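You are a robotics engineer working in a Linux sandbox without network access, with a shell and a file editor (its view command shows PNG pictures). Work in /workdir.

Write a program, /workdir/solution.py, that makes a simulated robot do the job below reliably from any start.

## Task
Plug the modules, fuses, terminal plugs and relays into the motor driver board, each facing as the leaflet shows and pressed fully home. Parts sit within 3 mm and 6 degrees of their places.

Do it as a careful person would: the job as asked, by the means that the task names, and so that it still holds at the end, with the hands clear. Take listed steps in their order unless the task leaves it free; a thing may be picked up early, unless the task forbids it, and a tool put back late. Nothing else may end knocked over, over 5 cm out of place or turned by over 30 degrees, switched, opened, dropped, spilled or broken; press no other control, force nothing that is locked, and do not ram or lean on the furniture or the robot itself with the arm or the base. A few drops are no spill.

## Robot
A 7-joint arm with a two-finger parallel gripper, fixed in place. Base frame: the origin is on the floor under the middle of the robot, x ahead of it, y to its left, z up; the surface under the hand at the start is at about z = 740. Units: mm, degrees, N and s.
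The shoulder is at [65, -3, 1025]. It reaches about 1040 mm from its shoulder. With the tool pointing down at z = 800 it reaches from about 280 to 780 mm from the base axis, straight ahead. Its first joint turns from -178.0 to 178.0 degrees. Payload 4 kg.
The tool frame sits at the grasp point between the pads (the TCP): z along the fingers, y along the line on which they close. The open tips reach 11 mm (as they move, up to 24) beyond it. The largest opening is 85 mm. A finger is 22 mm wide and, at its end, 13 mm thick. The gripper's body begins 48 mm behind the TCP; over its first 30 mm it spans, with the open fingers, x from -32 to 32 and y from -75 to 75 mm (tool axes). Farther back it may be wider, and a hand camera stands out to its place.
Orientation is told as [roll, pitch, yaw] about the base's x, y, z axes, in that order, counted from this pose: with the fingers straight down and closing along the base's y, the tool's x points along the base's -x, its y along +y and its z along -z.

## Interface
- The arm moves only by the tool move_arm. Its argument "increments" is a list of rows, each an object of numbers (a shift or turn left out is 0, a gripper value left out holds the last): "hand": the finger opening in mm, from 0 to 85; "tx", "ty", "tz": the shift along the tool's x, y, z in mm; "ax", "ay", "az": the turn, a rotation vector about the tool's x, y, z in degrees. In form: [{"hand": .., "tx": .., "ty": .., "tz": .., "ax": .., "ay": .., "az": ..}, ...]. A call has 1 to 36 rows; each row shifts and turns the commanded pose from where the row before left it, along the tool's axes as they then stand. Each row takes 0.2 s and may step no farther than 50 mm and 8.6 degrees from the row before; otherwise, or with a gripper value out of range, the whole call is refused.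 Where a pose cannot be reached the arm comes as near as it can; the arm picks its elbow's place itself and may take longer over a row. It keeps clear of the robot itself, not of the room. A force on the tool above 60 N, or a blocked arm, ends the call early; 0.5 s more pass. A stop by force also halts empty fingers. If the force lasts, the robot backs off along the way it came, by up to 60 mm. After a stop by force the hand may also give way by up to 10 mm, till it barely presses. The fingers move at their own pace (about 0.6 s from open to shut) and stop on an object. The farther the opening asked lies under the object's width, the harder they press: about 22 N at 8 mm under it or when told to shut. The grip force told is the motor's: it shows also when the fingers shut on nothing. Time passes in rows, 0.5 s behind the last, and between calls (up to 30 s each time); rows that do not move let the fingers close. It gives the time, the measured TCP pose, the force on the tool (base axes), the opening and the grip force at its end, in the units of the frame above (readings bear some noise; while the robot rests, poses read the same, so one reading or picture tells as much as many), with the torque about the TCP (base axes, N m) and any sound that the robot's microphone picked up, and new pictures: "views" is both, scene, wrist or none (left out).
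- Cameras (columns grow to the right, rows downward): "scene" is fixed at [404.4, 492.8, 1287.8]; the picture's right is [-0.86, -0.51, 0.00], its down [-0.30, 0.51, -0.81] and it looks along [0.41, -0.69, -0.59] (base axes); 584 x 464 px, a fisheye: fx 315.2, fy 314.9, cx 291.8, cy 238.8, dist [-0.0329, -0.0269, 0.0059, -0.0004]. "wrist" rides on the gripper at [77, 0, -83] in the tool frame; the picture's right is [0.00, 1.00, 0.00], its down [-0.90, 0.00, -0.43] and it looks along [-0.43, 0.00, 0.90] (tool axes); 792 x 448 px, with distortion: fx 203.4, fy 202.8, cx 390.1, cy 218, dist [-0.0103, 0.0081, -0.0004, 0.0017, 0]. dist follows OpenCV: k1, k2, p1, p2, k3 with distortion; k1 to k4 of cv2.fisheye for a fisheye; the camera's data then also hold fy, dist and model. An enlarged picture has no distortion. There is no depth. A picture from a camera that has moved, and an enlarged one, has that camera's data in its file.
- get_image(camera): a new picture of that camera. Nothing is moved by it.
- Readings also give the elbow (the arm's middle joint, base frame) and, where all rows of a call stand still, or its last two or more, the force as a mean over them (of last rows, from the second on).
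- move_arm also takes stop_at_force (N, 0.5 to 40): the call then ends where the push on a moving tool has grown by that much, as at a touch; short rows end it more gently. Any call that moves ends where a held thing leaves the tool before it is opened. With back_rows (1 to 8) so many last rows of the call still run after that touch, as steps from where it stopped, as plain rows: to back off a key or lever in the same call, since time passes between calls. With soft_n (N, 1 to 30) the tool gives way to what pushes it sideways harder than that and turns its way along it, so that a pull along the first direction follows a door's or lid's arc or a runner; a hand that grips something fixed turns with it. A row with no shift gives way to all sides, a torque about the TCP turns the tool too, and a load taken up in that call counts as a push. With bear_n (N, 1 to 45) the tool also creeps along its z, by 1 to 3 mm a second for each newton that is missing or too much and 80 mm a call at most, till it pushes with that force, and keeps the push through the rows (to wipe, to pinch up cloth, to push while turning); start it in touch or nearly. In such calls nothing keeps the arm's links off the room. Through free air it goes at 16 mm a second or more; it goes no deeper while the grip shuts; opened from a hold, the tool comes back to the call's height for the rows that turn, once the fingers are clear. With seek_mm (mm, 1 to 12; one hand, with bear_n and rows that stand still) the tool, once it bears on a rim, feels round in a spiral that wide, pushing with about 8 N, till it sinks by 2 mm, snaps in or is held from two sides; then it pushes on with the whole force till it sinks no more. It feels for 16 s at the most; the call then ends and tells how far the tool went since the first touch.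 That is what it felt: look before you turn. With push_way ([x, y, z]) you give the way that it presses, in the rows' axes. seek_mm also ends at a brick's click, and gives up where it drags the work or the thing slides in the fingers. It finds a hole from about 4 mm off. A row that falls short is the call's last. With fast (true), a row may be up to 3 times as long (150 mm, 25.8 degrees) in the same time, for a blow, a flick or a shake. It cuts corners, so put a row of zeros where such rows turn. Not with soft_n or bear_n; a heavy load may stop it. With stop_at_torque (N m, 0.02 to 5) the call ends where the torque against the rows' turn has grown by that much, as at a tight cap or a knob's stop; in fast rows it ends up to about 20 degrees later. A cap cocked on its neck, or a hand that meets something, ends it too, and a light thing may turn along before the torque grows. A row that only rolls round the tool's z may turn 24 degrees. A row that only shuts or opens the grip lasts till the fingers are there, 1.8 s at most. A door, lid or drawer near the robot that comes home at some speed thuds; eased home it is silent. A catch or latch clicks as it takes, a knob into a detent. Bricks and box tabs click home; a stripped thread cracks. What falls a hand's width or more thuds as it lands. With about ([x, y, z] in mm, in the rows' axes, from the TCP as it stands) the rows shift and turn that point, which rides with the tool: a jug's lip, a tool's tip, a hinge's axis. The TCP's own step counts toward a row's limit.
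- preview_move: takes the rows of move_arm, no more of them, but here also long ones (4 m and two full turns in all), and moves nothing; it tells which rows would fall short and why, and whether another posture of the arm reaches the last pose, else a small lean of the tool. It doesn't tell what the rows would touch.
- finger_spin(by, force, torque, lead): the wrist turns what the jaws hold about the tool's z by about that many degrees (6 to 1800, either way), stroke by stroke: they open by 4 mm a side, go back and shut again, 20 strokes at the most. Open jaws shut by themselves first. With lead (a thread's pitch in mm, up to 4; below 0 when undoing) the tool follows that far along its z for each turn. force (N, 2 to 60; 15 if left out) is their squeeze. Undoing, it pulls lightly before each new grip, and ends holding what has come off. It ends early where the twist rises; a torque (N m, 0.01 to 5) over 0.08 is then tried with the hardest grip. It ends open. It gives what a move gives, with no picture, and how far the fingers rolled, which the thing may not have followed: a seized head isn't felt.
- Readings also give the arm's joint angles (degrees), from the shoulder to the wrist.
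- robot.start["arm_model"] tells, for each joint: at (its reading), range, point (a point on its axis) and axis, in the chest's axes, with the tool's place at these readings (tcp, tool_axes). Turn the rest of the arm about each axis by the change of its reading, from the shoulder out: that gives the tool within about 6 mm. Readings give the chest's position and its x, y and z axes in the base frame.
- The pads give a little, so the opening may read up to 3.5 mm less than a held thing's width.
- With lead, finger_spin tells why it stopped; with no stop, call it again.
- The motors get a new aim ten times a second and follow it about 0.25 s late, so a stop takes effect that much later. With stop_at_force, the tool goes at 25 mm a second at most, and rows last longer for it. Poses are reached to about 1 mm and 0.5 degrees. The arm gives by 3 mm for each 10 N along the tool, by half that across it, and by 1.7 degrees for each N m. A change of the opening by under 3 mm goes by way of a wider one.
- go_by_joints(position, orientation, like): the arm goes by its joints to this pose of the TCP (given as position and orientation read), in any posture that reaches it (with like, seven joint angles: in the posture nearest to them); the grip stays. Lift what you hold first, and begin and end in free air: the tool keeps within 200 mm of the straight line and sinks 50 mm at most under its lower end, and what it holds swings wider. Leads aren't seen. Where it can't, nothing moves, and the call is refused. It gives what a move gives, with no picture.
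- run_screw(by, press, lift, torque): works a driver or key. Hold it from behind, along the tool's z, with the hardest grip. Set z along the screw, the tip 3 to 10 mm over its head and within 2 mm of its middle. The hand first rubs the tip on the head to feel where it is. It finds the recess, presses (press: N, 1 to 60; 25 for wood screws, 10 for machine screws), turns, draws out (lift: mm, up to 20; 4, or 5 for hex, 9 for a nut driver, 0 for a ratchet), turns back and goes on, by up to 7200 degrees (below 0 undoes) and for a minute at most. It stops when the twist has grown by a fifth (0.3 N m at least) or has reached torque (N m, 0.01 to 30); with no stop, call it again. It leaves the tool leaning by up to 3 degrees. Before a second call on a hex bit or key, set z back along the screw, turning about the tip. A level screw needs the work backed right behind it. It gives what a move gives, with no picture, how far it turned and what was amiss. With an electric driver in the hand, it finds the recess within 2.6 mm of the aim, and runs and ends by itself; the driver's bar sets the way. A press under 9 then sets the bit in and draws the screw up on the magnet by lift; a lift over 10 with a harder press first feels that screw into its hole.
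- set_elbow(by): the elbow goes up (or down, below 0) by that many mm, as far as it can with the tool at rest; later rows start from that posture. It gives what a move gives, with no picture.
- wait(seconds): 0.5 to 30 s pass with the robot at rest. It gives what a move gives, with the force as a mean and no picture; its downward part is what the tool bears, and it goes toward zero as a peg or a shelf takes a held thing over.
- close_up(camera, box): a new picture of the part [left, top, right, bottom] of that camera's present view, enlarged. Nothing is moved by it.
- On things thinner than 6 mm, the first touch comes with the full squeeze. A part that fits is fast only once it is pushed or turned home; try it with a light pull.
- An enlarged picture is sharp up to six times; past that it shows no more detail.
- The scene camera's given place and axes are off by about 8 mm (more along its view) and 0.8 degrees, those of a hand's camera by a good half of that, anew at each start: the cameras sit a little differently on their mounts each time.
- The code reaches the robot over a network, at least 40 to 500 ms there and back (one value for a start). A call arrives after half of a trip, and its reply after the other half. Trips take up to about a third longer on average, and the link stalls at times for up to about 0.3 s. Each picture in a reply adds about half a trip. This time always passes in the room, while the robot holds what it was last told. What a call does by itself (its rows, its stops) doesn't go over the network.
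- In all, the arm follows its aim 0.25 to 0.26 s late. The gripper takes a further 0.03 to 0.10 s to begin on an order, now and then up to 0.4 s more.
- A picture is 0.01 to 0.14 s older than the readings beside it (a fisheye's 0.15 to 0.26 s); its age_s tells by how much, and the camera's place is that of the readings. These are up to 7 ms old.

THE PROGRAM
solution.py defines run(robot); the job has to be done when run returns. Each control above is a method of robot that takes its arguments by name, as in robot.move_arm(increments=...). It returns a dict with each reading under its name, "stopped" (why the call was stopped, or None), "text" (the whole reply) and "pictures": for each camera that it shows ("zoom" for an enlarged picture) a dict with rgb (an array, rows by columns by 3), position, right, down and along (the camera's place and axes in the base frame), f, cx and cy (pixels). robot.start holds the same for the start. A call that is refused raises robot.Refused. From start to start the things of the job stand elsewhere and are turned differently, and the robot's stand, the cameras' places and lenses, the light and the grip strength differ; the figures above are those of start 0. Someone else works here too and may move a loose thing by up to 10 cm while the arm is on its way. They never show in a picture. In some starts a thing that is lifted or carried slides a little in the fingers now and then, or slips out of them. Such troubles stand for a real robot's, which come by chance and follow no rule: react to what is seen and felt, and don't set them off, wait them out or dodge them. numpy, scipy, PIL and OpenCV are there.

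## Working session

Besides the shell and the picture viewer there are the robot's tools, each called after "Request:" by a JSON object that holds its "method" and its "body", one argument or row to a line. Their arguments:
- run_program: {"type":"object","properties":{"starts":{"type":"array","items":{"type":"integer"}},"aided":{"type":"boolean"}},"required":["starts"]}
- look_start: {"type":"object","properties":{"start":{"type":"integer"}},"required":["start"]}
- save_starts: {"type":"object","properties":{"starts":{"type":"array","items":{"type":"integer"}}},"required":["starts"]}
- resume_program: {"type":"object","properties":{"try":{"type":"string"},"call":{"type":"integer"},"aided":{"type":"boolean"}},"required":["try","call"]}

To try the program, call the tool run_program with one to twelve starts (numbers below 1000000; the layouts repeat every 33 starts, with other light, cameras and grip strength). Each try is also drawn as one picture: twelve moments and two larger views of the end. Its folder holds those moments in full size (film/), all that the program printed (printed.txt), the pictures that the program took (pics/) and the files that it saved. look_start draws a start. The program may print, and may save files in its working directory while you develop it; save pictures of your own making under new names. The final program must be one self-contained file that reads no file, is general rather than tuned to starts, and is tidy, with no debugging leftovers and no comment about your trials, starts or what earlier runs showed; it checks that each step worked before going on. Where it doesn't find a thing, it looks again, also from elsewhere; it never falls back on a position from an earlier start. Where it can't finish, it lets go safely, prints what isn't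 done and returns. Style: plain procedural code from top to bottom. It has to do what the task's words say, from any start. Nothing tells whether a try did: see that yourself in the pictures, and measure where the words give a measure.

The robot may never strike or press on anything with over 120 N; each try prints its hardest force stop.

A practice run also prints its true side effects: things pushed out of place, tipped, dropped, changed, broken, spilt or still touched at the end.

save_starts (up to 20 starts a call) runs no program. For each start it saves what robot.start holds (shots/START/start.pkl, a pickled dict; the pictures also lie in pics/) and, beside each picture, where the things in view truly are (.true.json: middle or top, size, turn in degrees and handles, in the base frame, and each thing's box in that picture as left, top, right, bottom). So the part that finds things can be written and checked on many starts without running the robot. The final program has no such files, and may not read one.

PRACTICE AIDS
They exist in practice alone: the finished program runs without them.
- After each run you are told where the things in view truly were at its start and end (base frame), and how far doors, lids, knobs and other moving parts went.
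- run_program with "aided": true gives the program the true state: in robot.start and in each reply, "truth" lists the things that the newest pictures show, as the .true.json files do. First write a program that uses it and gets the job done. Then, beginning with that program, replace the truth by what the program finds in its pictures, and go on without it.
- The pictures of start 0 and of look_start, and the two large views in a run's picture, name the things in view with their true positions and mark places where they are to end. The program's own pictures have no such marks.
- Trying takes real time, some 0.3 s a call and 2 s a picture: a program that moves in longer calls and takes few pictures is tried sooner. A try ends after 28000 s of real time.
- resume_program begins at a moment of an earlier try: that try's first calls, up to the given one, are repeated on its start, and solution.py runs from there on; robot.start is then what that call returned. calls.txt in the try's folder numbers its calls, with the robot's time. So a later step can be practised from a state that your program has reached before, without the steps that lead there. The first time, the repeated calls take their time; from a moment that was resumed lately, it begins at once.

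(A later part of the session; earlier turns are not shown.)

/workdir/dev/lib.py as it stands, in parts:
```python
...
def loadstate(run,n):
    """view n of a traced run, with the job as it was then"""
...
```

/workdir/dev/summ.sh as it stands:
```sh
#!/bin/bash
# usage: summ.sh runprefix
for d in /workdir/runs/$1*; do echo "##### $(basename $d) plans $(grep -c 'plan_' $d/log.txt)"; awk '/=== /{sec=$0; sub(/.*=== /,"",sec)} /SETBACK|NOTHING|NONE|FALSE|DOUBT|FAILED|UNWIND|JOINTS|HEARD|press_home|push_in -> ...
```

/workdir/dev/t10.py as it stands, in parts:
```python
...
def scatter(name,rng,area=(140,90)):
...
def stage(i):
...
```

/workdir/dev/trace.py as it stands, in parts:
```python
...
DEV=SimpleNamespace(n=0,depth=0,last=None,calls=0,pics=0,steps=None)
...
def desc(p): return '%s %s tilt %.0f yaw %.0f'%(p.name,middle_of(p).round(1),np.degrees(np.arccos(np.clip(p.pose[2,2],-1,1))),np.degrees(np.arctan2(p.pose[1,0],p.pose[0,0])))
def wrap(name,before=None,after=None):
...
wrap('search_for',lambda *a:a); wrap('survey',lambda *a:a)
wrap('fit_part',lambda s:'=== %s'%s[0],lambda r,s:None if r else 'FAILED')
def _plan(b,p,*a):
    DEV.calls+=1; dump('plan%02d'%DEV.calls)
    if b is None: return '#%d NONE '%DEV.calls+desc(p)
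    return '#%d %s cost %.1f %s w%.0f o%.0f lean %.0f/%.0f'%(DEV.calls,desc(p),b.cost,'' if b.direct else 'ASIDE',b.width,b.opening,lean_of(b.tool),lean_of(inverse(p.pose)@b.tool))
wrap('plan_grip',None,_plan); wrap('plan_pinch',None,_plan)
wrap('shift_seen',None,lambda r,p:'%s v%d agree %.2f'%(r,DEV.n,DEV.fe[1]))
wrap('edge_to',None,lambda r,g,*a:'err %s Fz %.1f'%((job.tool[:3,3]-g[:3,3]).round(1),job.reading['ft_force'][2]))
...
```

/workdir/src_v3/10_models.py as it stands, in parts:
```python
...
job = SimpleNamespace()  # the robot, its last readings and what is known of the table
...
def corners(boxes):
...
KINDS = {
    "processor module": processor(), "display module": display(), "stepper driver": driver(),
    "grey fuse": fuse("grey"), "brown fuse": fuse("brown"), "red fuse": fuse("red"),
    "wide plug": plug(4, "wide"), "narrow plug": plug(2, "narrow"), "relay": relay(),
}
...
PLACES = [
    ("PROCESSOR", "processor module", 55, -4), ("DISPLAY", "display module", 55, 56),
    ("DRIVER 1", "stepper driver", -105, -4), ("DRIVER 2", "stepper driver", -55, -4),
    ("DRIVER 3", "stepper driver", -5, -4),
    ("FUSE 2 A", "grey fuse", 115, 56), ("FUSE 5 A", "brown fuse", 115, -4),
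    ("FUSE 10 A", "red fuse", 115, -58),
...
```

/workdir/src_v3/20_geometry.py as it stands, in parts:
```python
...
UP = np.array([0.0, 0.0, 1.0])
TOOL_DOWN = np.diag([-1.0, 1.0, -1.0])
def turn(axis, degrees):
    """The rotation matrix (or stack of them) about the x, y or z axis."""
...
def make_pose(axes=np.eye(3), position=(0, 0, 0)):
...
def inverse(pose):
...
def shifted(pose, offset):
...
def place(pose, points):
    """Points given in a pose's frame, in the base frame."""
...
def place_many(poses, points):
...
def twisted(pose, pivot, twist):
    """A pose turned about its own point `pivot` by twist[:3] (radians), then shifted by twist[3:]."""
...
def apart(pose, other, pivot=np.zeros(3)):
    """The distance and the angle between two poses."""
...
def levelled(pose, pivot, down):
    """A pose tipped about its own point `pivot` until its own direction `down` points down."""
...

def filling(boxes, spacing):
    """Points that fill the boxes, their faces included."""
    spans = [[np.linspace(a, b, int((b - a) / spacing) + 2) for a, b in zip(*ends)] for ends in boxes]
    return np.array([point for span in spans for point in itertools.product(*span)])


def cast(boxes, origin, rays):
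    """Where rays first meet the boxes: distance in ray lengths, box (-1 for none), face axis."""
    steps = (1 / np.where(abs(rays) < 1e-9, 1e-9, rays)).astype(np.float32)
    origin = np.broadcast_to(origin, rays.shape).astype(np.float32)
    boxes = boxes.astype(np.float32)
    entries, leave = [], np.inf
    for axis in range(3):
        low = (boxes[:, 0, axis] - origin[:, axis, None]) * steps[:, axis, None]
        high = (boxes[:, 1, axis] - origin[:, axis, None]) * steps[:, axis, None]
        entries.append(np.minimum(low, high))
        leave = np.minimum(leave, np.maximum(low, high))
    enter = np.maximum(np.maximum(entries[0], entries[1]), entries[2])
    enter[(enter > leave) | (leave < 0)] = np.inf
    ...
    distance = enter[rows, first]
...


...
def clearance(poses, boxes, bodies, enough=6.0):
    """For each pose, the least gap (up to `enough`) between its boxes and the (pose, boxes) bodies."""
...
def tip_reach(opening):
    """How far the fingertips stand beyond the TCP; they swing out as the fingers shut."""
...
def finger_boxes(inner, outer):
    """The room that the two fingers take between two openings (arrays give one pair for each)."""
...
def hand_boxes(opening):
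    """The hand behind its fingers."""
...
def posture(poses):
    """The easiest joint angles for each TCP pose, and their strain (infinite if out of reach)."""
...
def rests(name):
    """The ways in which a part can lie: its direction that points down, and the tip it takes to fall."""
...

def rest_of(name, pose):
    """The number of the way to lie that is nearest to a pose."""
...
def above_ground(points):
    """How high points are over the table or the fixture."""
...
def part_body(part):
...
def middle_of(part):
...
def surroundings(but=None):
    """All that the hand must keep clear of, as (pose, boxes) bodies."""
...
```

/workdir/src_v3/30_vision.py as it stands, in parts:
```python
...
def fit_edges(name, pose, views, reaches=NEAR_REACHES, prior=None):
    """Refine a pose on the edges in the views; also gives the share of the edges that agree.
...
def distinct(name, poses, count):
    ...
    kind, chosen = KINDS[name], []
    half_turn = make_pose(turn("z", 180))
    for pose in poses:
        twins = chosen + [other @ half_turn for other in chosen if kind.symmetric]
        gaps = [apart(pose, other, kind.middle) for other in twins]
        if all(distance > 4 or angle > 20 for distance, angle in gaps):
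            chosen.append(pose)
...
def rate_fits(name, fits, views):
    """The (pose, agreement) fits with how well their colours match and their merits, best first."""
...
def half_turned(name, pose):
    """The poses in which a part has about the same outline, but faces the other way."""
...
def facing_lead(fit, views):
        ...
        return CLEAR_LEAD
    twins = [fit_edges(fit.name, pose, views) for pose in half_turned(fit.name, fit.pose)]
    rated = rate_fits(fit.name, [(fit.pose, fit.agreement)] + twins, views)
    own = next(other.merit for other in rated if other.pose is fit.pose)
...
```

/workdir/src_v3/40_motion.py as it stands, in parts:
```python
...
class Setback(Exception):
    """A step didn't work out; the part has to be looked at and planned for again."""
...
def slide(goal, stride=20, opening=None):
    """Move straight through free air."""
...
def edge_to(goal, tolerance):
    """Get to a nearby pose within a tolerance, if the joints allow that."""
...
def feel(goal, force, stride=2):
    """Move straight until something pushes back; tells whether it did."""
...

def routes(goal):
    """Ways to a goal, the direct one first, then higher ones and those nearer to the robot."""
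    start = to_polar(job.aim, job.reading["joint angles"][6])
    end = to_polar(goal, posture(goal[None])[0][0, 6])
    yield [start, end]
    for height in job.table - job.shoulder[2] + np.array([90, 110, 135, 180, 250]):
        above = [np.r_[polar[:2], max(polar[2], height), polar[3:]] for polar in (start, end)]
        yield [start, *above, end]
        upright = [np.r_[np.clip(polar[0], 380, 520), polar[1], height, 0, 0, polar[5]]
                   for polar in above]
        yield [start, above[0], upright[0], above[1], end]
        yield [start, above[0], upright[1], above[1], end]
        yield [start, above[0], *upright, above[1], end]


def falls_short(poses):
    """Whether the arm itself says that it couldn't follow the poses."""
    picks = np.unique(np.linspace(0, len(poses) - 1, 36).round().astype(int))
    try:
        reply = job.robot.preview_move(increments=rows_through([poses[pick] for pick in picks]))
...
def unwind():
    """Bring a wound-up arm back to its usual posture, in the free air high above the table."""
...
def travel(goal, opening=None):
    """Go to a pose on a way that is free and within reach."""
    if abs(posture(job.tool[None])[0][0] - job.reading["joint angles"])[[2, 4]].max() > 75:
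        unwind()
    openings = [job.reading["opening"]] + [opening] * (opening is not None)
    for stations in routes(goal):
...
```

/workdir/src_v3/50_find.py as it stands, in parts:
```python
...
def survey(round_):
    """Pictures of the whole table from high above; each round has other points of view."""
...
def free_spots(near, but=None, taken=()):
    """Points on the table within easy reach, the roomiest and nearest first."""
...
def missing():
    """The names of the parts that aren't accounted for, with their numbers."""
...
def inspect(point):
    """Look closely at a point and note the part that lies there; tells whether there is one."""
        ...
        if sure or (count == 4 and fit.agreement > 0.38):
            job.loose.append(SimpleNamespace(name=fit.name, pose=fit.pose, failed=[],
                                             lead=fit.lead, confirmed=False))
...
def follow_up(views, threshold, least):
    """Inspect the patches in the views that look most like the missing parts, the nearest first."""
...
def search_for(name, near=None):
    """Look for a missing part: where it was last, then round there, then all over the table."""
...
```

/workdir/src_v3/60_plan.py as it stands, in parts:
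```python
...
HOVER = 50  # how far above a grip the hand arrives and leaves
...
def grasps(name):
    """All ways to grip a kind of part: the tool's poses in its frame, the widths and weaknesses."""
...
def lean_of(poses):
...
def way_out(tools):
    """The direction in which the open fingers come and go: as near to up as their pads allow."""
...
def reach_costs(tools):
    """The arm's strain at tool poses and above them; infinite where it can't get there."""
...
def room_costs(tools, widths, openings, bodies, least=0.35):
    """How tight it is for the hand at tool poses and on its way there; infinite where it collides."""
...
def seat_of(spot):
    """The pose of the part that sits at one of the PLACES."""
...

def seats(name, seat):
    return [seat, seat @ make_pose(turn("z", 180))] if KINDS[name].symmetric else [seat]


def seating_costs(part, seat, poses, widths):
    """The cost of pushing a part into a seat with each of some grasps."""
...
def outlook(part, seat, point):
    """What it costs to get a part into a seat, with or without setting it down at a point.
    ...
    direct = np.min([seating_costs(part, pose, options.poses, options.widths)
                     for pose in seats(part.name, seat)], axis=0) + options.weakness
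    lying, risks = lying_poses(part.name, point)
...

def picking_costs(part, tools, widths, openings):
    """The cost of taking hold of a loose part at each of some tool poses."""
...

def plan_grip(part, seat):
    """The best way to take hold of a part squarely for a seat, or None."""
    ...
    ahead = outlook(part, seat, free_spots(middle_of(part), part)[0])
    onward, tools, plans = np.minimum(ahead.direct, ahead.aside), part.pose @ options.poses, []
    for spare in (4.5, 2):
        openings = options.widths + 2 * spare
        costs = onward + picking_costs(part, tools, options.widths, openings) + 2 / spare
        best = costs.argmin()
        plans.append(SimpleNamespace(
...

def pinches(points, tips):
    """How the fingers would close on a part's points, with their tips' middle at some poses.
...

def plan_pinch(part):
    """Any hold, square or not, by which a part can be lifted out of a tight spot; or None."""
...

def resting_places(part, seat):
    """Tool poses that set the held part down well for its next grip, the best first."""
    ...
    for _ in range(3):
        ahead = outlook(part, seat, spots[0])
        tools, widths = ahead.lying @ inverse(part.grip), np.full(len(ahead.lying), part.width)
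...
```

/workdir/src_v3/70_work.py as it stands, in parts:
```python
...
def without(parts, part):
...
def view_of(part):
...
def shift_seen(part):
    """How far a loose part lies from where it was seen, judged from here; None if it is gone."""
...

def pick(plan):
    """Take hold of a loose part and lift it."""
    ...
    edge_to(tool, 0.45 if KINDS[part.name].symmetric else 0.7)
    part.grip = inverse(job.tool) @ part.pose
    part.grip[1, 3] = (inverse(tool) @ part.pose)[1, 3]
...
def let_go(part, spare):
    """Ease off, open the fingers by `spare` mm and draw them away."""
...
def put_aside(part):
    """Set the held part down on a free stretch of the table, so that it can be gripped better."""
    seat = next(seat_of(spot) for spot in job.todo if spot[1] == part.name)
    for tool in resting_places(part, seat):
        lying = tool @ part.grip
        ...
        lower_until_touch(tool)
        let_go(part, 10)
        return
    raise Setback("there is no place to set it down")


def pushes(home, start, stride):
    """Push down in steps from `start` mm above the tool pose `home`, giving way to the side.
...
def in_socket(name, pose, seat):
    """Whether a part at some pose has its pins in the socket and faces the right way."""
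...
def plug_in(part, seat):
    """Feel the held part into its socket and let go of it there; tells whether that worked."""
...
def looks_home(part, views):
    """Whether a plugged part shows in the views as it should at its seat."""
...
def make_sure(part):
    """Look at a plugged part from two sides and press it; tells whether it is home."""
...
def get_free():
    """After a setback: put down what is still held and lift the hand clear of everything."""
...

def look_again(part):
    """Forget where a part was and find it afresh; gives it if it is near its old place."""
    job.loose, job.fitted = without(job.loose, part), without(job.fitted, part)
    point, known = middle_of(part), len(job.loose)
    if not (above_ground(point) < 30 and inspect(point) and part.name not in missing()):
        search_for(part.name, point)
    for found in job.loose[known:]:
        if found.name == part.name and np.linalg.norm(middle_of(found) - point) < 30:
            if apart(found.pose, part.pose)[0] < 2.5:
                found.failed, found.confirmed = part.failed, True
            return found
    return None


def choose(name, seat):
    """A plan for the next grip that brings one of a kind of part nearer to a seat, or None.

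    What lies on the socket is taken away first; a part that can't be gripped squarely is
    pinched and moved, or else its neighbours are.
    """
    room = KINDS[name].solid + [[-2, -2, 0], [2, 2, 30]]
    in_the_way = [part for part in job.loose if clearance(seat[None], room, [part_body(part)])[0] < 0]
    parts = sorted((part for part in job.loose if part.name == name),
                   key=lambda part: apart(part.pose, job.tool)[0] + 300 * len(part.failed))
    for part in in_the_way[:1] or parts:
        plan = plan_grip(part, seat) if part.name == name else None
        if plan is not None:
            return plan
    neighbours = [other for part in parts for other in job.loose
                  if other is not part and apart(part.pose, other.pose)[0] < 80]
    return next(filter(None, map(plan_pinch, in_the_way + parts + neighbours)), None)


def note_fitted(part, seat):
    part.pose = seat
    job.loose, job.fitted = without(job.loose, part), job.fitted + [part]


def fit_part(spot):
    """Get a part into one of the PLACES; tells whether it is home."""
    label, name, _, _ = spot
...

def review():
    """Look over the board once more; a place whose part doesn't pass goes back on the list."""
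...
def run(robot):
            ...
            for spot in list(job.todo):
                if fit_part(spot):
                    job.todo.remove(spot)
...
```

```bash
cd /workdir; python3 - <<'E'
import re
def sub(f,a,b,n=1):
    s=open(f).read(); assert s.count(a)==n,(f,a,s.count(a)); open(f,'w').write(s.replace(a,b))
def cut(f,a,b,new):
    s=open(f).read(); i=s.index(a); j=s.index(b,i); open(f,'w').write(s[:i]+new+s[j:])
f='src/40_motion.py'
cut(f,'def routes(goal):','def falls_short',
'''def routes(goal):
    """Ways to a goal: the direct one, then higher ones, then those that begin or end along the tool."""
    poses = job.aim, goal
    last_joints = job.reading["joint angles"][6], posture(goal[None])[0][0, 6]
    start, end = map(to_polar, poses, last_joints)
    yield [start, end]
    for backs, height in itertools.product(((0, 0), (0, 90), (90, 0), (90, 90)),
                                           (90, 110, 135, 180, 250)):
        height += job.table - job.shoulder[2]
        drawn = [shifted(pose, -back * pose[:3, 2]) for pose, back in zip(poses, backs)]
        above = [np.r_[polar[:2], max(polar[2], height), polar[3:]]
                 for polar in map(to_polar, drawn, last_joints)]
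        upright = [np.r_[np.clip(polar[0], 380, 520), polar[1], height, 0, 0, polar[5]]
                   for polar in above]
        for between in ([], upright[:1], upright[1:], upright):
            yield [start, above[0], *between, above[1], end]


''')
sub(f,'''    if abs(posture(job.tool[None])[0][0] - job.reading["joint angles"])[[2, 4]].max() > 75:
        unwind()
''','''    if abs(job.reading["joint angles"][2]) > 90 or abs(job.reading["joint angles"][4]) > 105:
        unwind()
''')
f='src/60_plan.py'
cut(f,'def pinches(','def resting_places',
'''def pushers(part, frames):
    """Tool poses in which the shut fingertips stand ready to push a part along the frames' x axes."""
    count, fingers = len(frames), finger_boxes(0, 0)
    axes = (frames @ turn("y", job.random.choice([-45, -30, -15, 0, 0, 15, 30, 45], count))
            @ turn("z", 90 * job.random.integers(4, size=count)) @ TOOL_DOWN)
    points = middle_of(part) + frames[:, :, 1] * job.random.uniform(-6, 6, (count, 1))
    tools = make_pose(axes, points - tip_reach(0) * axes[:, :, 2])
    levels = place(part.pose, KINDS[part.name].hull)[:, 2]
    heights = levels.min() + np.ptp(levels) * job.random.choice([0.25, 0.25, 0.45, 0.7], count)
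    tools[:, 2, 3] += heights - place_many(tools, corners(fingers).reshape(-1, 3))[..., 2].min(1)
    tight = np.arange(count)
    while len(tight):
        tools[tight, :3, 3] -= frames[tight, :, 0]
        tight = tight[clearance(tools[tight], fingers, [part_body(part)], 2) < 1]
    return tools


def pushed(part, way, length):
    """The pose in which a part ends when the flat of the fingers has pushed it along a way."""
    kind = KINDS[part.name]
    pose = levelled(part.pose, kind.middle, rests(part.name)[rest_of(part.name, part.pose)][0])
    edge = pose[:3, abs(pose[2, :3]).argmin()]
    skew = np.arctan2(np.cross(edge, way)[2], edge @ way)
    squared = (skew + np.pi / 4) % (np.pi / 2) - np.pi / 4
    pose = twisted(pose, kind.middle, np.r_[0, 0, squared, length * way])
    return shifted(pose, -above_ground(place(pose, kind.hull)).min() * UP)


def awkwardness(part, poses):
    """How hard it would be to grip a part that lies the same way up at about each of some poses."""
    options, middle = grasps(part.name), KINDS[part.name].middle
    tools = poses[0] @ options.poses
    tips = place_many(tools, corners(finger_boxes(20, 20)).reshape(-1, 3))[..., 2].min(1)
    usable = (lean_of(tools) < 50) & (tips > place(poses[0], KINDS[part.name].hull)[:, 2].min())
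    some = job.random.permutation(np.flatnonzero(usable))[:120]
    widths, total = np.tile(options.widths[some], len(poses)), 0
    for skew in np.radians([-12, 0, 12]):
        skewed = twisted(poses, middle, np.array([0, 0, skew, 0, 0, 0]))
        tools = (skewed[:, None] @ options.poses[some]).reshape(-1, 4, 4)
        costs = holding_costs(tools, widths, widths + 8, surroundings(part))
        total += np.minimum(costs.reshape(len(poses), -1).min(1), 8) / 3
    middles = poses[:, :3, :3] @ middle + poses[:, :3, 3]
    free = free_spots(middle_of(part), part)[0]
    return total + np.linalg.norm(middles - free, axis=1) / 150


def plan_push(part):
    """A push that slides a part to where it can be gripped more easily, or None."""
    kind, bodies = KINDS[part.name], surroundings(part)
    headings = job.random.integers(24, size=5000)
    frames = job.board[:3, :3] @ turn("z", 15 * headings)
    tools, ways, shut = pushers(part, frames), frames[:, :, 0], np.zeros(len(frames))
    costs = holding_costs(tools, shut, shut, bodies) + retry_costs(part, tools)
    core, pushes = kind.grips + [[1.5] * 3, [-1.5] * 3], {}
    for length in range(8, 130, 8):
        some = np.flatnonzero(np.isfinite(costs))
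        if not len(some):
            break
        moved = shifted(tools[some], length * ways[some])
        free = ((clearance(moved, finger_boxes(0, 0), bodies, 1) > 0.5)
                & (clearance(moved, hand_boxes(0), bodies, 4) > 3)
                & (clearance(shifted(part.pose, length * ways[some]), core, bodies, 1) > 0)
                & np.isfinite(reach_costs(moved)))
        costs[some[~free]] = np.inf
        for index in sorted(some[free], key=lambda index: -costs[index]) if length > 20 else []:
            pushes[headings[index], length] = SimpleNamespace(
                part=part, tool=tools[index], way=ways[index], length=length, cost=costs[index])
    if not pushes:
        return None
    plans = list(pushes.values())
    ends = np.array([pushed(part, plan.way, plan.length) for plan in plans])
    totals = awkwardness(part, ends) + [plan.cost + plan.length / 80 for plan in plans]
    return plans[totals.argmin()]


''')
cut(f,'def picking_costs(','def plan_grip',
'''def holding_costs(tools, widths, openings, bodies):
    """The cost of bringing the fingers round a loose part at each of some tool poses."""
    costs = 0.5 * (lean_of(tools) / 45) ** 2 + reach_costs(tools)
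    some = np.isfinite(costs)
    costs[some] += room_costs(tools[some], widths[some], openings[some], bodies)
    return costs


def retry_costs(part, tools):
    """The cost of coming at a part from a side from which it has been tried before."""
    axes = part.pose[:3, :3].T @ tools[:, :3, :3]
    return sum(3.0 * (np.einsum("nij,ij->n", axes, tried) > 2.85) for tried in part.tried)


''')
sub(f,'''    onward, tools, plans = np.minimum(ahead.direct, ahead.aside), part.pose @ options.poses, []
    for spare in (4.5, 2):
        openings = options.widths + 2 * spare
        costs = onward + picking_costs(part, tools, options.widths, openings) + 2 / spare
''','''    tools, plans = part.pose @ options.poses, []
    onward = np.minimum(ahead.direct, ahead.aside) + retry_costs(part, tools)
    for spare in (4.5, 2):
        openings = options.widths + 2 * spare
        costs = onward + holding_costs(tools, options.widths, openings, surroundings(part)) + 2 / spare
''')
cut('src/20_geometry.py','def filling(','def cast(','')
E
cat > dev/t11.py <<'E'
from t10 import *
loadstate('019_start9',30); job.held=None; rng=np.random.default_rng(1)
def grippable(p):
    o=grasps(p.name); return (holding_costs(p.pose@o.poses,o.widths,o.widths+4,surroundings(p))+o.weakness).min()
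for i in (6,11,9,3,1):
    stage(i); name=PLACES[i][1]; n=0
    for k in range(200):
        job.loose=[]; p=scatter(name,rng); p.tried=[]; job.loose=[p]
        if np.isfinite(grippable(p)): continue
        out=[name,place(inverse(job.board),middle_of(p)).round()]; t=time.time()
        for r in range(3):
            q=plan_push(p)
            if q is None: out.append('NONE'); break
            p.pose=pushed(p,q.way,q.length); c=grippable(p); out.append('L%d h%.0f lean%.0f c%.1f -> %.1f'%(q.length,np.degrees(np.arctan2(*(job.board[:3,:3].T@q.way)[1::-1])),lean_of(q.tool),q.cost,c))
            if np.isfinite(c): break
        print(*out,'t%.1f'%(time.time()-t)); n+=1
        if n>=(14 if i==6 else 5): break
E
export OMP_NUM_THREADS=1; cd dev; time python3 t11.py
```

```text
brown fuse [ 92. -16.   2.] L24 h-90 lean15 c0.2 -> 3.3 t2.7
brown fuse [-83. -43.   2.] L40 h-90 lean15 c0.1 -> 3.3 t2.3
brown fuse [-4. 87.  2.] L24 h150 lean0 c0.0 -> 3.4 t3.4
brown fuse [32. 75.  2.] L24 h-150 lean0 c0.3 -> 4.0 t2.2
brown fuse [-86. -75.   2.] L24 h-120 lean15 c0.1 -> 3.2 t3.3
brown fuse [ 91. -60.   2.] L24 h-105 lean0 c0.0 -> 3.4 t2.8
brown fuse [82. 47.  2.] NONE t1.0
brown fuse [-80. -66.   2.] L24 h-90 lean0 c0.3 -> 3.2 t2.2
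brown fuse [86. 23.  2.] L24 h180 lean0 c0.0 -> 3.4 t3.0
brown fuse [ 29. -38.   2.] L24 h-90 lean15 c0.1 -> 3.4 t3.1
brown fuse [ 8. 20.  2.] L128 h0 lean0 c0.0 -> 3.2 t1.8
brown fuse [-114.   18.    2.] NONE t1.0
brown fuse [-23. -75.   2.] L40 h0 lean0 c0.0 -> 3.7 t2.5
brown fuse [80. 75.  2.] L24 h135 lean15 c0.6 -> 3.5 t2.6
narrow plug [41. 80.  5.] L40 h15 lean15 c0.3 -> 2.6 t2.7
narrow plug [16. -0.  7.] L24 h-90 lean0 c0.0 -> 2.4 t1.6
narrow plug [92. 56.  5.] L32 h-90 lean0 c0.2 -> 2.3 t1.8
narrow plug [-59.  83.   7.] L24 h180 lean0 c0.0 -> 2.5 t2.4
narrow plug [109.  73.   7.] L24 h-30 lean0 c0.0 -> 2.1 t2.9
wide plug [60. 32. 10.] L24 h-165 lean0 c0.0 -> 1.6 t1.9
wide plug [-56.  24.   7.] L24 h-30 lean15 c0.1 -> 7.8 t1.2
wide plug [17. 73. 10.] L40 h-90 lean15 c0.1 -> 2.1 t3.5
wide plug [-84. -39.   7.] L40 h180 lean0 c0.0 -> 2.4 t2.5
wide plug [134. -24.   7.] L24 h15 lean0 c0.0 -> 2.3 t4.5
stepper driver [109. -76.   7.] L24 h-165 lean0 c0.0 -> 2.7 t4.6
stepper driver [117. -26.   7.] L24 h-150 lean0 c0.0 -> 2.7 t3.5
stepper driver [-111.  -79.    7.] L24 h-30 lean0 c0.0 -> 2.7 t6.1
stepper driver [-78.  -4.   8.] L24 h-90 lean0 c0.0 -> 2.1 t2.5
stepper driver [23. 33.  7.] L24 h-45 lean30 c0.4 -> 2.7 t2.6
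display module [ 85. -27.   9.] L24 h0 lean0 c0.0 -> 1.9 t2.5
display module [ 19. -32.   9.] L32 h180 lean0 c0.0 -> 1.7 t1.3
real	3m4.074s
user	2m56.920s
sys	0m3.920s
```

```bash
cd /workdir; cat > dev/ed.py <<'E'
def sub(f,a,b,n=1):
    f='/workdir/'+f; s=open(f).read(); assert s.count(a)==n,(f,a,s.count(a)); open(f,'w').write(s.replace(a,b))
def cut(f,a,b,new):
    f='/workdir/'+f; s=open(f).read(); i=s.index(a); j=s.index(b,i) if b else len(s); open(f,'w').write(s[:i]+new+s[j:])
E
cd dev; python3 - <<'E'
from ed import *
f='src/60_plan.py'
cut(f,'def pushers(','def pushed(',
'''def pushers(part, frames, offsets):
    """Tool poses in which the shut fingers stand ready to push a part along the frames' x axes."""
    count, fingers = len(frames), finger_boxes(0, 0)
    axes = (frames @ turn("y", job.random.choice([-45, -30, -15, 0, 0, 15, 30, 45], count))
            @ turn("z", 90 * job.random.integers(4, size=count)) @ TOOL_DOWN)
    points = middle_of(part) + offsets[:, None] * frames[:, :, 1]
    tools = make_pose(axes, points - tip_reach(0) * axes[:, :, 2])
    levels = place(part.pose, KINDS[part.name].hull)[:, 2]
    heights = levels.min() + np.ptp(levels) * job.random.choice([0.25, 0.25, 0.45, 0.7], count)
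    tools[:, 2, 3] += heights - place_many(tools, corners(fingers).reshape(-1, 3))[..., 2].min(1)
    tight = np.arange(count)
    while len(tight):
        tools[tight, :3, 3] -= frames[tight, :, 0]
        tight = tight[clearance(tools[tight], fingers, [part_body(part)], 2) < 1]
    return tools


''')
cut(f,'def plan_push(','def resting_places',
'''def plan_push(part):
    """A push that slides a part to where it can be gripped more easily, or None."""
    kind, bodies = KINDS[part.name], surroundings(part)
    headings = job.random.choice(np.r_[0:360:15, 0:360:90, 0:360:90], 9000)
    frames = job.board[:3, :3] @ turn("z", headings)
    offsets, shut = job.random.uniform(-11, 11, len(frames)), np.zeros(len(frames))
    tools, ways = pushers(part, frames, offsets), frames[:, :, 0]
    costs = holding_costs(tools, shut, shut, bodies) + retry_costs(part, tools) + (offsets / 8) ** 2
    core, plans = kind.grips + [[1.5] * 3, [-1.5] * 3], {}
    for length in range(7, 130, 7):
        some = np.flatnonzero(np.isfinite(costs))
        if not len(some):
            break
        moved = shifted(tools[some], length * ways[some])
        free = ((clearance(moved, finger_boxes(0, 0), bodies, 1) > 0.5)
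                & (clearance(moved, hand_boxes(0), bodies, 4) > 3)
                & (clearance(shifted(part.pose, length * ways[some]), core, bodies, 1) > 0)
                & np.isfinite(reach_costs(moved)))
        costs[some[~free]] = np.inf
        for index in sorted(some[free], key=lambda index: -costs[index]):
            plans[headings[index], length] = SimpleNamespace(
                action="push", part=part, tool=tools[index], way=ways[index], length=length,
                cost=costs[index] + length / 80 + 20 / length)
    if not plans:
        return None
    plans = list(plans.values())
    ends = np.array([pushed(part, plan.way, plan.length) for plan in plans])
    return plans[np.argmin(awkwardness(part, ends) + [plan.cost for plan in plans])]


''')
cut(f,'def plan_grip(','def pushers(',
'''def seat_for(part):
    """The seat that a part of this kind is to go to next."""
    return next(seat_of(spot) for spot in job.todo + PLACES if spot[1] == part.name)


def plan_grip(part, seat=None):
    """The best way to take hold of a part for a seat, or just to move it; None if there is none."""
    options, bodies = grasps(part.name), surroundings(part)
    point = free_spots(middle_of(part), part)[0]
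    ahead = outlook(part, seat_for(part) if seat is None else seat, point)
    direct = (ahead.direct <= ahead.aside) & (seat is not None)
    tools, plans = part.pose @ options.poses, []
    onward = np.where(direct, ahead.direct, ahead.aside) + retry_costs(part, tools)
    for spare in (4.5, 2):
        openings = options.widths + 2 * spare
        costs = onward + holding_costs(tools, options.widths, openings, bodies) + 2 / spare
        best = costs.argmin()
        plans.append(SimpleNamespace(
            action="plug" if direct[best] else "move", part=part, tool=tools[best],
            width=options.widths[best], opening=openings[best], cost=costs[best]))
    plan = min(plans, key=lambda plan: plan.cost)
    return plan if np.isfinite(plan.cost) else None


''')
sub(f,'def resting_places(part, seat):','def resting_places(part):')
sub(f,'ahead = outlook(part, seat, spots[0])','ahead = outlook(part, seat_for(part), spots[0])')
sub('src/50_find.py','failed=[]','tried=[]')
f='src/70_work.py'
cut(f,'def pick(plan):','    part.grip = inverse(job.tool) @ part.pose',
'''def come_down(part, tool, tolerance):
    """Bring the fingers down beside a part, gently."""
    part.tried.append((inverse(part.pose) @ tool)[:3, :3])
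    out = way_out(tool)
    slide(shifted(tool, 30 * out))
    if not feel(shifted(tool, 4 * out), 4, stride=4):
        feel(tool, 3, stride=1)
    if job.reading["stopped"] and apart(job.tool, tool)[0] > 2.5:
        raise Setback("the fingers met something on their way down")
    edge_to(tool, tolerance)


def hover(plan, opening):
    """Go to the pose over a plan's start; a side that there is no way to counts as tried."""
    try:
        travel(shifted(plan.tool, HOVER * way_out(plan.tool)), opening)
    except Setback:
        plan.part.tried.append((inverse(plan.part.pose) @ plan.tool)[:3, :3])
        raise


def push(plan):
    """Slide a loose part along with the shut fingertips."""
    hover(plan, 0)
    come_down(plan.part, plan.tool, 0.5)
    start = job.tool
    feel(shifted(job.aim, plan.length * plan.way), 6, stride=3)
    plan.part.pose = pushed(plan.part, plan.way, (job.tool - start)[:3, 3] @ plan.way)
    end = shifted(job.tool, UP - 2 * plan.way)
    slide(end, stride=2)
    slide(shifted(end, HOVER * way_out(end)), stride=10)
    look_again(plan.part)


def pick(plan):
    """Take hold of a loose part and lift it."""
    part = plan.part
    hover(plan, plan.opening)
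    shift = shift_seen(part)
    if shift is None:
        raise Setback("it isn't where it was")
    part.pose, tool = shifted(part.pose, shift), shifted(plan.tool, shift)
    come_down(part, tool, 0.45 if KINDS[part.name].symmetric else 0.7)
''')
sub(f,'''    seat = next(seat_of(spot) for spot in job.todo if spot[1] == part.name)
    for tool in resting_places(part, seat):''','''    for tool in resting_places(part):''')
sub(f,'''        let_go(part, 10)
        return
''','''        let_go(part, 10)
        rest, found = rest_of(part.name, part.pose), look_again(part)
        if found is not None and rest_of(part.name, found.pose) != rest:
            job.toppled[part.name, rest] += 1
        return
''')
cut(f,'def look_again(part):','def review():',
'''def look_again(part):
    """Forget where a part was and find it afresh; gives it if it is near its old place."""
    job.loose, job.fitted = without(job.loose, part), without(job.fitted, part)
    point, known = middle_of(part), len(job.loose)
    if not (above_ground(point) < 30 and inspect(point) and part.name not in missing()):
        search_for(part.name, point)
    for found in job.loose[known:]:
        if found.name == part.name and np.linalg.norm(middle_of(found) - point) < 30:
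            found.pose = min(twins(part.name, found.pose), key=lambda pose: apart(pose, part.pose)[1])
            found.tried, found.confirmed = part.tried, apart(found.pose, part.pose)[0] < 2.5
            return found
    return None


def plans(name, seat):
    """Steps that would bring one of a kind of part nearer to a seat, the best first.

    What lies on the socket is taken away first. A part that can't be gripped is pushed to
    where it can be; failing that, its neighbours are moved.
    """
    parts = sorted((part for part in job.loose if part.name == name),
                   key=lambda part: apart(part.pose, job.tool)[0] + 200 * len(part.tried))
    yield from (SimpleNamespace(action="press", part=part)
                for part in parts if in_socket(name, part.pose, seat) and len(part.tried) < 4)
    room = KINDS[name].solid + [[-2, -2, 0], [2, 2, 30]]
    in_the_way = [part for part in job.loose if clearance(seat[None], room, [part_body(part)])[0] < 0]
    targets = in_the_way or parts
    yield from (plan_grip(part, seat if part.name == name else None) for part in targets)
    yield from map(plan_push, targets)
    neighbours = [other for part in targets for other in without(job.loose, part)
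                  if apart(part.pose, other.pose)[0] < 80]
    yield from map(plan_grip, neighbours)
    yield from map(plan_push, neighbours)


def carry_out(plan, seat):
    """Take one step towards filling a seat; tells whether its part is home now."""
    part, job.snapped = plan.part, False
    if plan.action == "push":
        push(plan)
        return False
    if plan.action != "press":
        pick(plan)
        if plan.action == "move" or not plug_in(part, seat):
            put_aside(part)
            return False
    part.pose = seat
    job.loose, job.fitted = without(job.loose, part), job.fitted + [part]
    if job.snapped and looks_home(part, [view_of(part)]) or make_sure(part):
        return True
    look_again(part)
    return False


def fill(spot):
    """Get a part into one of the PLACES; tells whether it is home."""
    label, name, _, _ = spot
    seat = seat_of(spot)
    for attempt in range(14):
        if attempt == 8:
            job.loose = []
            follow_up(survey(1), 1.0, -2.5)
        if not any(part.name == name for part in job.loose):
            search_for(name)
        plan = next(filter(None, plans(name, seat)), None)
        if plan is None:
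            return False
        try:
            if carry_out(plan, seat):
                return True
        except Setback as setback:
            print(f"{label}: {setback}")
            get_free()
            look_again(plan.part)
    return False


''')
sub(f,'if fit_part(spot):','if fill(spot):')
sub(f,' and len(part.tried) < 4)',')')
s=open('/workdir/'+f).read().replace('seats(','twins(').replace('best_twins(','best_seats('); open('/workdir/'+f,'w').write(s)
sub('src/60_plan.py','''def seats(name, seat):
    return [seat, seat @ make_pose(turn("z", 180))] if KINDS[name].symmetric else [seat]


''','')
sub('src/60_plan.py','in seats(part.name','in twins(part.name')
sub('src/20_geometry.py','''def rest_of(''','''def twins(name, pose):
    """The poses in which a part is the same as at this one."""
    return [pose, pose @ make_pose(turn("z", 180))] if KINDS[name].symmetric else [pose]


def rest_of(''')
f='src/30_vision.py'
sub(f,'''    half_turn = make_pose(turn("z", 180))
    for pose in poses:
        twins = chosen + [other @ half_turn for other in chosen if kind.symmetric]
        gaps = [apart(pose, other, kind.middle) for other in twins]
''','''    for pose in poses:
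        gaps = [apart(twin, other, kind.middle) for twin in twins(name, pose) for other in chosen]
''')
sub(f,'''    twins = [fit_edges(fit.name, pose, views) for pose in half_turned(fit.name, fit.pose)]
    rated = rate_fits(fit.name, [(fit.pose, fit.agreement)] + twins, views)''','''    rivals = [fit_edges(fit.name, pose, views) for pose in half_turned(fit.name, fit.pose)]
    rated = rate_fits(fit.name, [(fit.pose, fit.agreement)] + rivals, views)''')
f='dev/trace.py'
sub(f,"wrap('fit_part'","wrap('fill'")
cut(f,"    return '#%d %s cost","wrap('shift_seen'",'''    if b.action=='push': return '#%d %s cost %.1f PUSH %s L%d lean %.0f'%(DEV.calls,desc(p),b.cost,b.way,b.length,lean_of(b.tool))
    return '#%d %s cost %.1f %s w%.0f o%.0f lean %.0f/%.0f tried %d'%(DEV.calls,desc(p),b.cost,'' if b.action=='plug' else 'ASIDE',b.width,b.opening,lean_of(b.tool),lean_of(inverse(p.pose)@b.tool),len(p.tried))
wrap('plan_grip',None,_plan); wrap('plan_push',None,_plan); wrap('pushed',None,lambda r,p,w,l:None if isinstance(l,int) else 'length %.1f expect %s yaw %.0f'%(l,place(r,KINDS[p.name].middle),np.degrees(np.arctan2(r[1,0],r[0,0]))))
''')
sub('dev/summ.sh','plan_pinch','plan_push'); sub('dev/summ.sh','JOINTS|','')
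E
cd ..; grep -n "twins\|seats" src/*.py | cut -c1-140; grep -h "measure_grip" runs/01[69]_*/log.txt | wc -l;  grep "SLID" runs/01[69]_*/log.txt | cut -c6-170 | sed 's/  */ /g;s/log.txt: //;s/measure_grip -> //'
```

```text
src/20_geometry.py:222:def twins(name, pose):
src/30_vision.py:379:        gaps = [apart(twin, other, kind.middle) for twin in twins(name, pose) for other in chosen]
src/60_plan.py:124:                     for pose in twins(part.name, seat)], axis=0) + options.weakness
src/70_work.py:189:            and min(apart(pose, turned)[1] for turned in twins(name, seat)) < 14)
src/70_work.py:196:             for pose in twins(part.name, seat)]
src/70_work.py:197:    return twins(part.name, seat)[np.argmin(costs)] if np.isfinite(min(costs)) else None
src/70_work.py:298:            found.pose = min(twins(part.name, found.pose), key=lambda pose: apart(pose, part.pose)[1])
266
016_start0/271.8 processor module v47 agree 0.77 match 1.5 lead 520 r[2. 2. 0.] t[-1.8 -0.3 -1.3] open 17.9 SLID
016_start0/499.2 stepper driver v68 agree 0.83 match 1.1 lead 38 r[-1. -0. -3.] t[-0.4 -0.4 -0. ] open 15.7 SLID
016_start0/531.2 stepper driver v73 agree 0.87 match 2.1 lead 61 r[-1. -0. 1.] t[ 0.2 0.7 -2.8] open 20.3 SLID
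016_start0/576.9 stepper driver v78 agree 0.82 match 2.3 lead 42 r[-2. 0. -2.] t[ 0.3 -0.2 -0.4] open 11.7 SLID
016_start0/586.0 stepper driver v79 agree 0.87 match 0.9 lead 43 r[-0. 0. -1.] t[ 1.3 -0.3 1.7] open 11.7 SLID
016_start0/620.1 grey fuse v82 agree 0.88 match 2.7 lead 70 r[ 2. 12. -1.] t[-0.4 -0.3 1.8] open 19.4 SLID
016_start0/633.0 grey fuse v83 agree 0.65 match 0.3 lead 70 r[ 2. -18. 1.] t[ 1.2 -0.1 -0.5] open 19.4 SLID
016_start0/736.0 brown fuse v93 agree 0.95 match 1.9 lead 70 r[-2. 3. 1.] t[-0.4 -0.1 0.1] open 19.1 SLID
016_start0/850.2 red fuse v105 agree 0.95 match 2.4 lead 70 r[4. 9. 1.] t[-0.2 0.2 -0.3] open 19.2 SLID
016_start0/875.9 red fuse v106 agree 0.92 match 2.4 lead 70 r[ -2. -25. -2.] t[-2.8 0.5 -2.3] open 18.9 SLID
016_start0/log.txt:1264.1 red fuse v157 agree 0.84 match 1.9 lead 70 r[-3. 4. 2.] t[1.8 0.1 0. ] open 19.3 SLID
016_start0/log.txt:1316.0 wide plug v162 agree 0.91 match 0.5 lead 158 r[-1. -2. 0.] t[ 0.1 -0.1 -0.5] open 14.1 SLID
016_start0/log.txt:1363.9 wide plug v166 agree 0.99 match 0.8 lead 132 r[3. 9. 2.] t[-1. 0.4 1.3] open 20.4 SLID
016_start0/log.txt:1513.5 narrow plug v186 agree 1.00 match 2.0 lead 118 r[ 3. -1. 1.] t[-0.3 0.4 0.2] open 14.4 SLID
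016_start0/log.txt:1657.8 relay v198 agree 0.73 match 1.9 lead 798 r[2. 0. 1.] t[-0.1 0.1 0.7] open 28.3 SLID
016_start2/433.4 stepper driver v55 agree 0.90 match 1.9 lead 28 r[-2. 0. -1.] t[ 0. -0.8 0.6] open 11.6 SLID
016_start2/583.4 grey fuse v67 agree 0.83 match 2.3 lead 70 r[-0. -7. -0.] t[-0.9 -0.3 -0.8] open 18.8 SLID
016_start2/639.1 grey fuse v72 agree 0.84 match 2.5 lead 70 r[-0. -7. 2.] t[ 0.2 -0.1 0.4] open 19.1 SLID
016_start2/651.2 grey fuse v73 agree 0.85 match 1.8 lead 70 r[ 0. 10. 0.] t[ 1.8 -0.1 0.4] open 19.1 SLID
016_start2/694.4 brown fuse v76 agree 0.80 match 1.7 lead 70 r[1. 3. 3.] t[-1.4 0.1 -1.2] open 19.0 SLID
016_start2/894.9 wide plug v93 agree 0.88 match 1.6 lead 170 r[-2. 2. -0.] t[ 0.2 -0.6 1. ] open 13.8 SLID
019_start10/374.2 display module v55 agree 0.89 match 2.4 lead 37 r[ 1. 15. 1.] t[2. 0.1 1. ] open 50.1 SLID
019_start10/433.4 display module v60 agree 0.82 match 2.4 lead -0 r[ 0. 19. 0.] t[3.7 0.1 1.1] open 49.9 SLID
019_start10/490.5 display module v65 agree 0.85 match 2.4 lead -16 r[ 0. 19. 0.] t[3.3 0.1 1.7] open 50.1 SLID
019_start10/499.1 display module v66 agree 0.91 match 2.5 lead 22 r[ 1. -4. 0.] t[-0.4 0.1 -0.7] open 50.1 SLID
019_start10/548.7 display module v70 agree 0.85 match 2.4 lead -22 r[ 1. 19. 1.] t[3.6 0.1 1.2] open 50.2 SLID
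019_start10/604.7 display module v75 agree 0.89 match 2.4 lead 24 r[-0. 15. -0.] t[2.5 0. 1. ] open 49.8 SLID
019_start10/661.7 display module v80 agree 0.89 match 2.4 lead 16 r[ 1. 15. 0.] t[2.6 0.1 0.7] open 50.0 SLID
019_start10/719.4 display module v85 agree 0.86 match 2.4 lead -0 r[ 0. 19. 0.] t[2.9 0. 1.1] open 50.1 SLID
019_start10/949.3 display module v125 agree 0.86 match 2.4 lead -5 r[ 1. 19. -0.] t[3.4 0.1 1. ] open 50.0 SLID
019_start10/log.txt:1006.0 display module v130 agree 0.91 match 2.5 lead 19 r[ 1. 15. 1.] t[2.2 0.1 1.3] open 50.1 SLID
019_start10/log.txt:1065.0 display module v135 agree 0.81 match 2.4 lead -22 r[ 1. 19. 1.] t[3.8 0.1 1.9] open 50.2 SLID
019_start10/log.txt:1123.9 display module v140 agree 0.83 match 2.4 lead 6 r[ 0. 19. 0.] t[3.2 0.1 1.1] open 50.2 SLID
019_start10/log.txt:1185.0 display module v145 agree 0.85 match 2.3 lead -39 r[ 1. 19. 1.] t[2.7 0.1 1.2] open 50.0 SLID
019_start10/log.txt:1245.0 display module v150 agree 0.87 match 2.4 lead -32 r[ 1. 19. 1.] t[3.4 0.1 1.3] open 50.0 SLID
019_start10/log.txt:1471.6 grey fuse v172 agree 0.95 match 2.1 lead 70 r[ 3. -0. -0.] t[-0.7 0.2 -0.4] open 19.0 SLID
019_start10/log.txt:1570.2 brown fuse v181 agree 0.94 match 1.0 lead 70 r[ 0. -3. -2.] t[ 0.6 -0.1 0.2] open 19.4 SLID
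019_start10/log.txt:1752.1 wide plug v198 agree 0.63 match 2.3 lead 159 r[-2. -2. 0.] t[-1. 0.1 1.2] open 14.5 SLID
019_start10/log.txt:1758.9 wide plug v199 agree 0.81 match 0.3 lead 135 r[-2. 1. -0.] t[-0.1 -0.4 -0.6] open 14.5 SLID
019_start10/log.txt:1794.9 wide plug v202 agree 0.84 match 1.2 lead 180 r[ 1. -1. 3.] t[-0.5 0.4 0.4] open 13.9 SLID
019_start10/log.txt:1942.5 relay v215 agree 0.70 match 2.0 lead 678 r[ 0. 1. -0.] t[-1.3 -0.3 2.9] open 28.1 SLID
019_start10/log.txt:2065.6 display module v228 agree 0.89 match 2.5 lead 27 r[ 0. 15. 0.] t[2.7 0. 0.8] open 49.9 SLID
019_start10/log.txt:2122.6 display module v233 agree 0.86 match 2.4 lead -4 r[ 0. 19. 0.] t[3.5 0.1 1.3] open 50.0 SLID
019_start10/log.txt:2179.5 display module v238 agree 0.86 match 2.5 lead -2 r[ 0. 19. 0.] t[3.1 0.1 1.7] open 50.0 SLID
019_start16/581.9 stepper driver v76 agree 0.38 match 1.5 lead -5 r[-1. 9. 4.] t[2.4 0.2 1.4] open 9.6 SLID
019_start16/910.8 brown fuse v104 agree 0.95 match 2.2 lead 70 r[-0. 11. -3.] t[ 0.3 -0.1 1.5] open 19.2 SLID
019_start16/932.9 brown fuse v106 agree 0.71 match 2.3 lead 70 r[ 0. -17. 2.] t[-2.9 0.2 -1.8] open 18.8 SLID
019_start16/968.2 red fuse v109 agree 0.80 match 2.2 lead 70 r[4. 2. 0.] t[-1.2 -0.1 -0.8] open 19.2 SLID
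019_start16/log.txt:1013.0 red fuse v114 agree 0.96 match 2.3 lead 70 r[-3. 2. 2.] t[1.1 1. 1. ] open 18.9 SLID
019_start16/log.txt:1180.3 narrow plug v130 agree 0.94 match 2.2 lead 191 r[-1. -2. -0.] t[-0.3 -0.4 0.3] open 10.6 SLID
019_start16/log.txt:1188.7 narrow plug v131 agree 0.94 match 0.4 lead 129 r[-1. -0. 1.] t[-0.7 0.3 -1.1] open 9.8 SLID
019_start5/629.2 brown fuse v79 agree 0.98 match 1.5 lead 70 r[ 3. 2. -2.] t[ 0.1 -0.7 1.2] open 18.9 SLID
019_start5/675.6 red fuse v83 agree 0.93 match 2.2 lead 70 r[-1. 1. 2.] t[0.2 0.7 0.3] open 19.4 SLID
019_start5/774.1 wide plug v92 agree 0.57 match 0.4 lead 96 r[-3. 3. -0.] t[-0.8 -0.6 1.1] open 14.0 SLID
019_start5/811.0 wide plug v95 agree 0.92 match 1.6 lead 234 r[-2. -3. -0.] t[-0.9 -0.3 -0.2] open 14.5 SLID
019_start5/861.9 narrow plug v100 agree 0.96 match 0.4 lead 150 r[-2. -1. -1.] t[-0.6 -0.4 -0.4] open 10.5 SLID
019_start9/300.1 processor module v47 agree 0.91 match 2.2 lead -5 r[3. 4. 2.] t[ 0.6 -0.2 -0.3] open 45.1 SLID
019_start9/448.1 stepper driver v61 agree 0.97 match 1.4 lead 62 r[ 2. -0. 1.] t[1.2 0.5 2.5] open 11.5 SLID
019_start9/584.2 grey fuse v73 agree 0.97 match 1.6 lead 70 r[-2. -7. -1.] t[-2.5 -0.2 -1.7] open 18.8 SLID
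019_start9/596.7 grey fuse v74 agree 0.96 match 2.2 lead 70 r[-1. 6. -1.] t[ 0.7 -0.1 0.2] open 18.8 SLID
019_start9/638.3 brown fuse v78 agree 0.87 match 1.8 lead 70 r[-0. 5. 0.] t[-0.8 0.3 -1.4] open 18.9 SLID
019_start9/685.4 brown fuse v82 agree 0.90 match 1.6 lead 70 r[ 1. 3. -2.] t[-0.3 0. 0.4] open 19.1 SLID
019_start9/693.1 brown fuse v83 agree 0.90 match -0.1 lead 70 r[-0. -7. -0.] t[ 1.1 -0.4 1.1] open 18.4 SLID
019_start9/708.8 brown fuse v84 agree 0.88 match 0.2 lead 70 r[ -3. -26. -2.] t[-0.1 -0. 0.4] open 18.4 SLID
019_start9/723.3 brown fuse v85 agree 0.90 match 1.7 lead 70 r[ 1. 21. -0.] t[ 0.1 0.1 -1.4] open 18.4 SLID
019_start9/897.2 wide plug v101 agree 0.80 match -0.3 lead 12 r[-1. 3. 0.] t[-0.2 -0.2 -0.1] open 20.5 SLID
019_start9/956.0 wide plug v107 agree 0.89 match 1.9 lead 362 r[ -2. -13. -2.] t[-0.2 -0.3 0.4] open 20.3 SLID
019_start9/log.txt:1000.6 wide plug v111 agree 0.63 match 0.6 lead 113 r[-3. -3. -0.] t[-0. -0.6 0.7] open 14.0 SLID
019_start9/log.txt:1038.3 narrow plug v114 agree 1.00 match 1.7 lead 151 r[-1. -3. -1.] t[-0.6 0. -0.1] open 13.9 SLID
019_start9/log.txt:1078.6 relay v118 agree 0.73 match 1.1 lead 389 r[ 1. -4. -1.] t[ 0.7 -0. 3.6] open 21.6 SLID
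019_start9/log.txt:1120.4 relay v122 agree 0.64 match 2.0 lead 581 r[-1. 0. -0.] t[-0.6 -0.8 0.8] open 27.9 SLID
```

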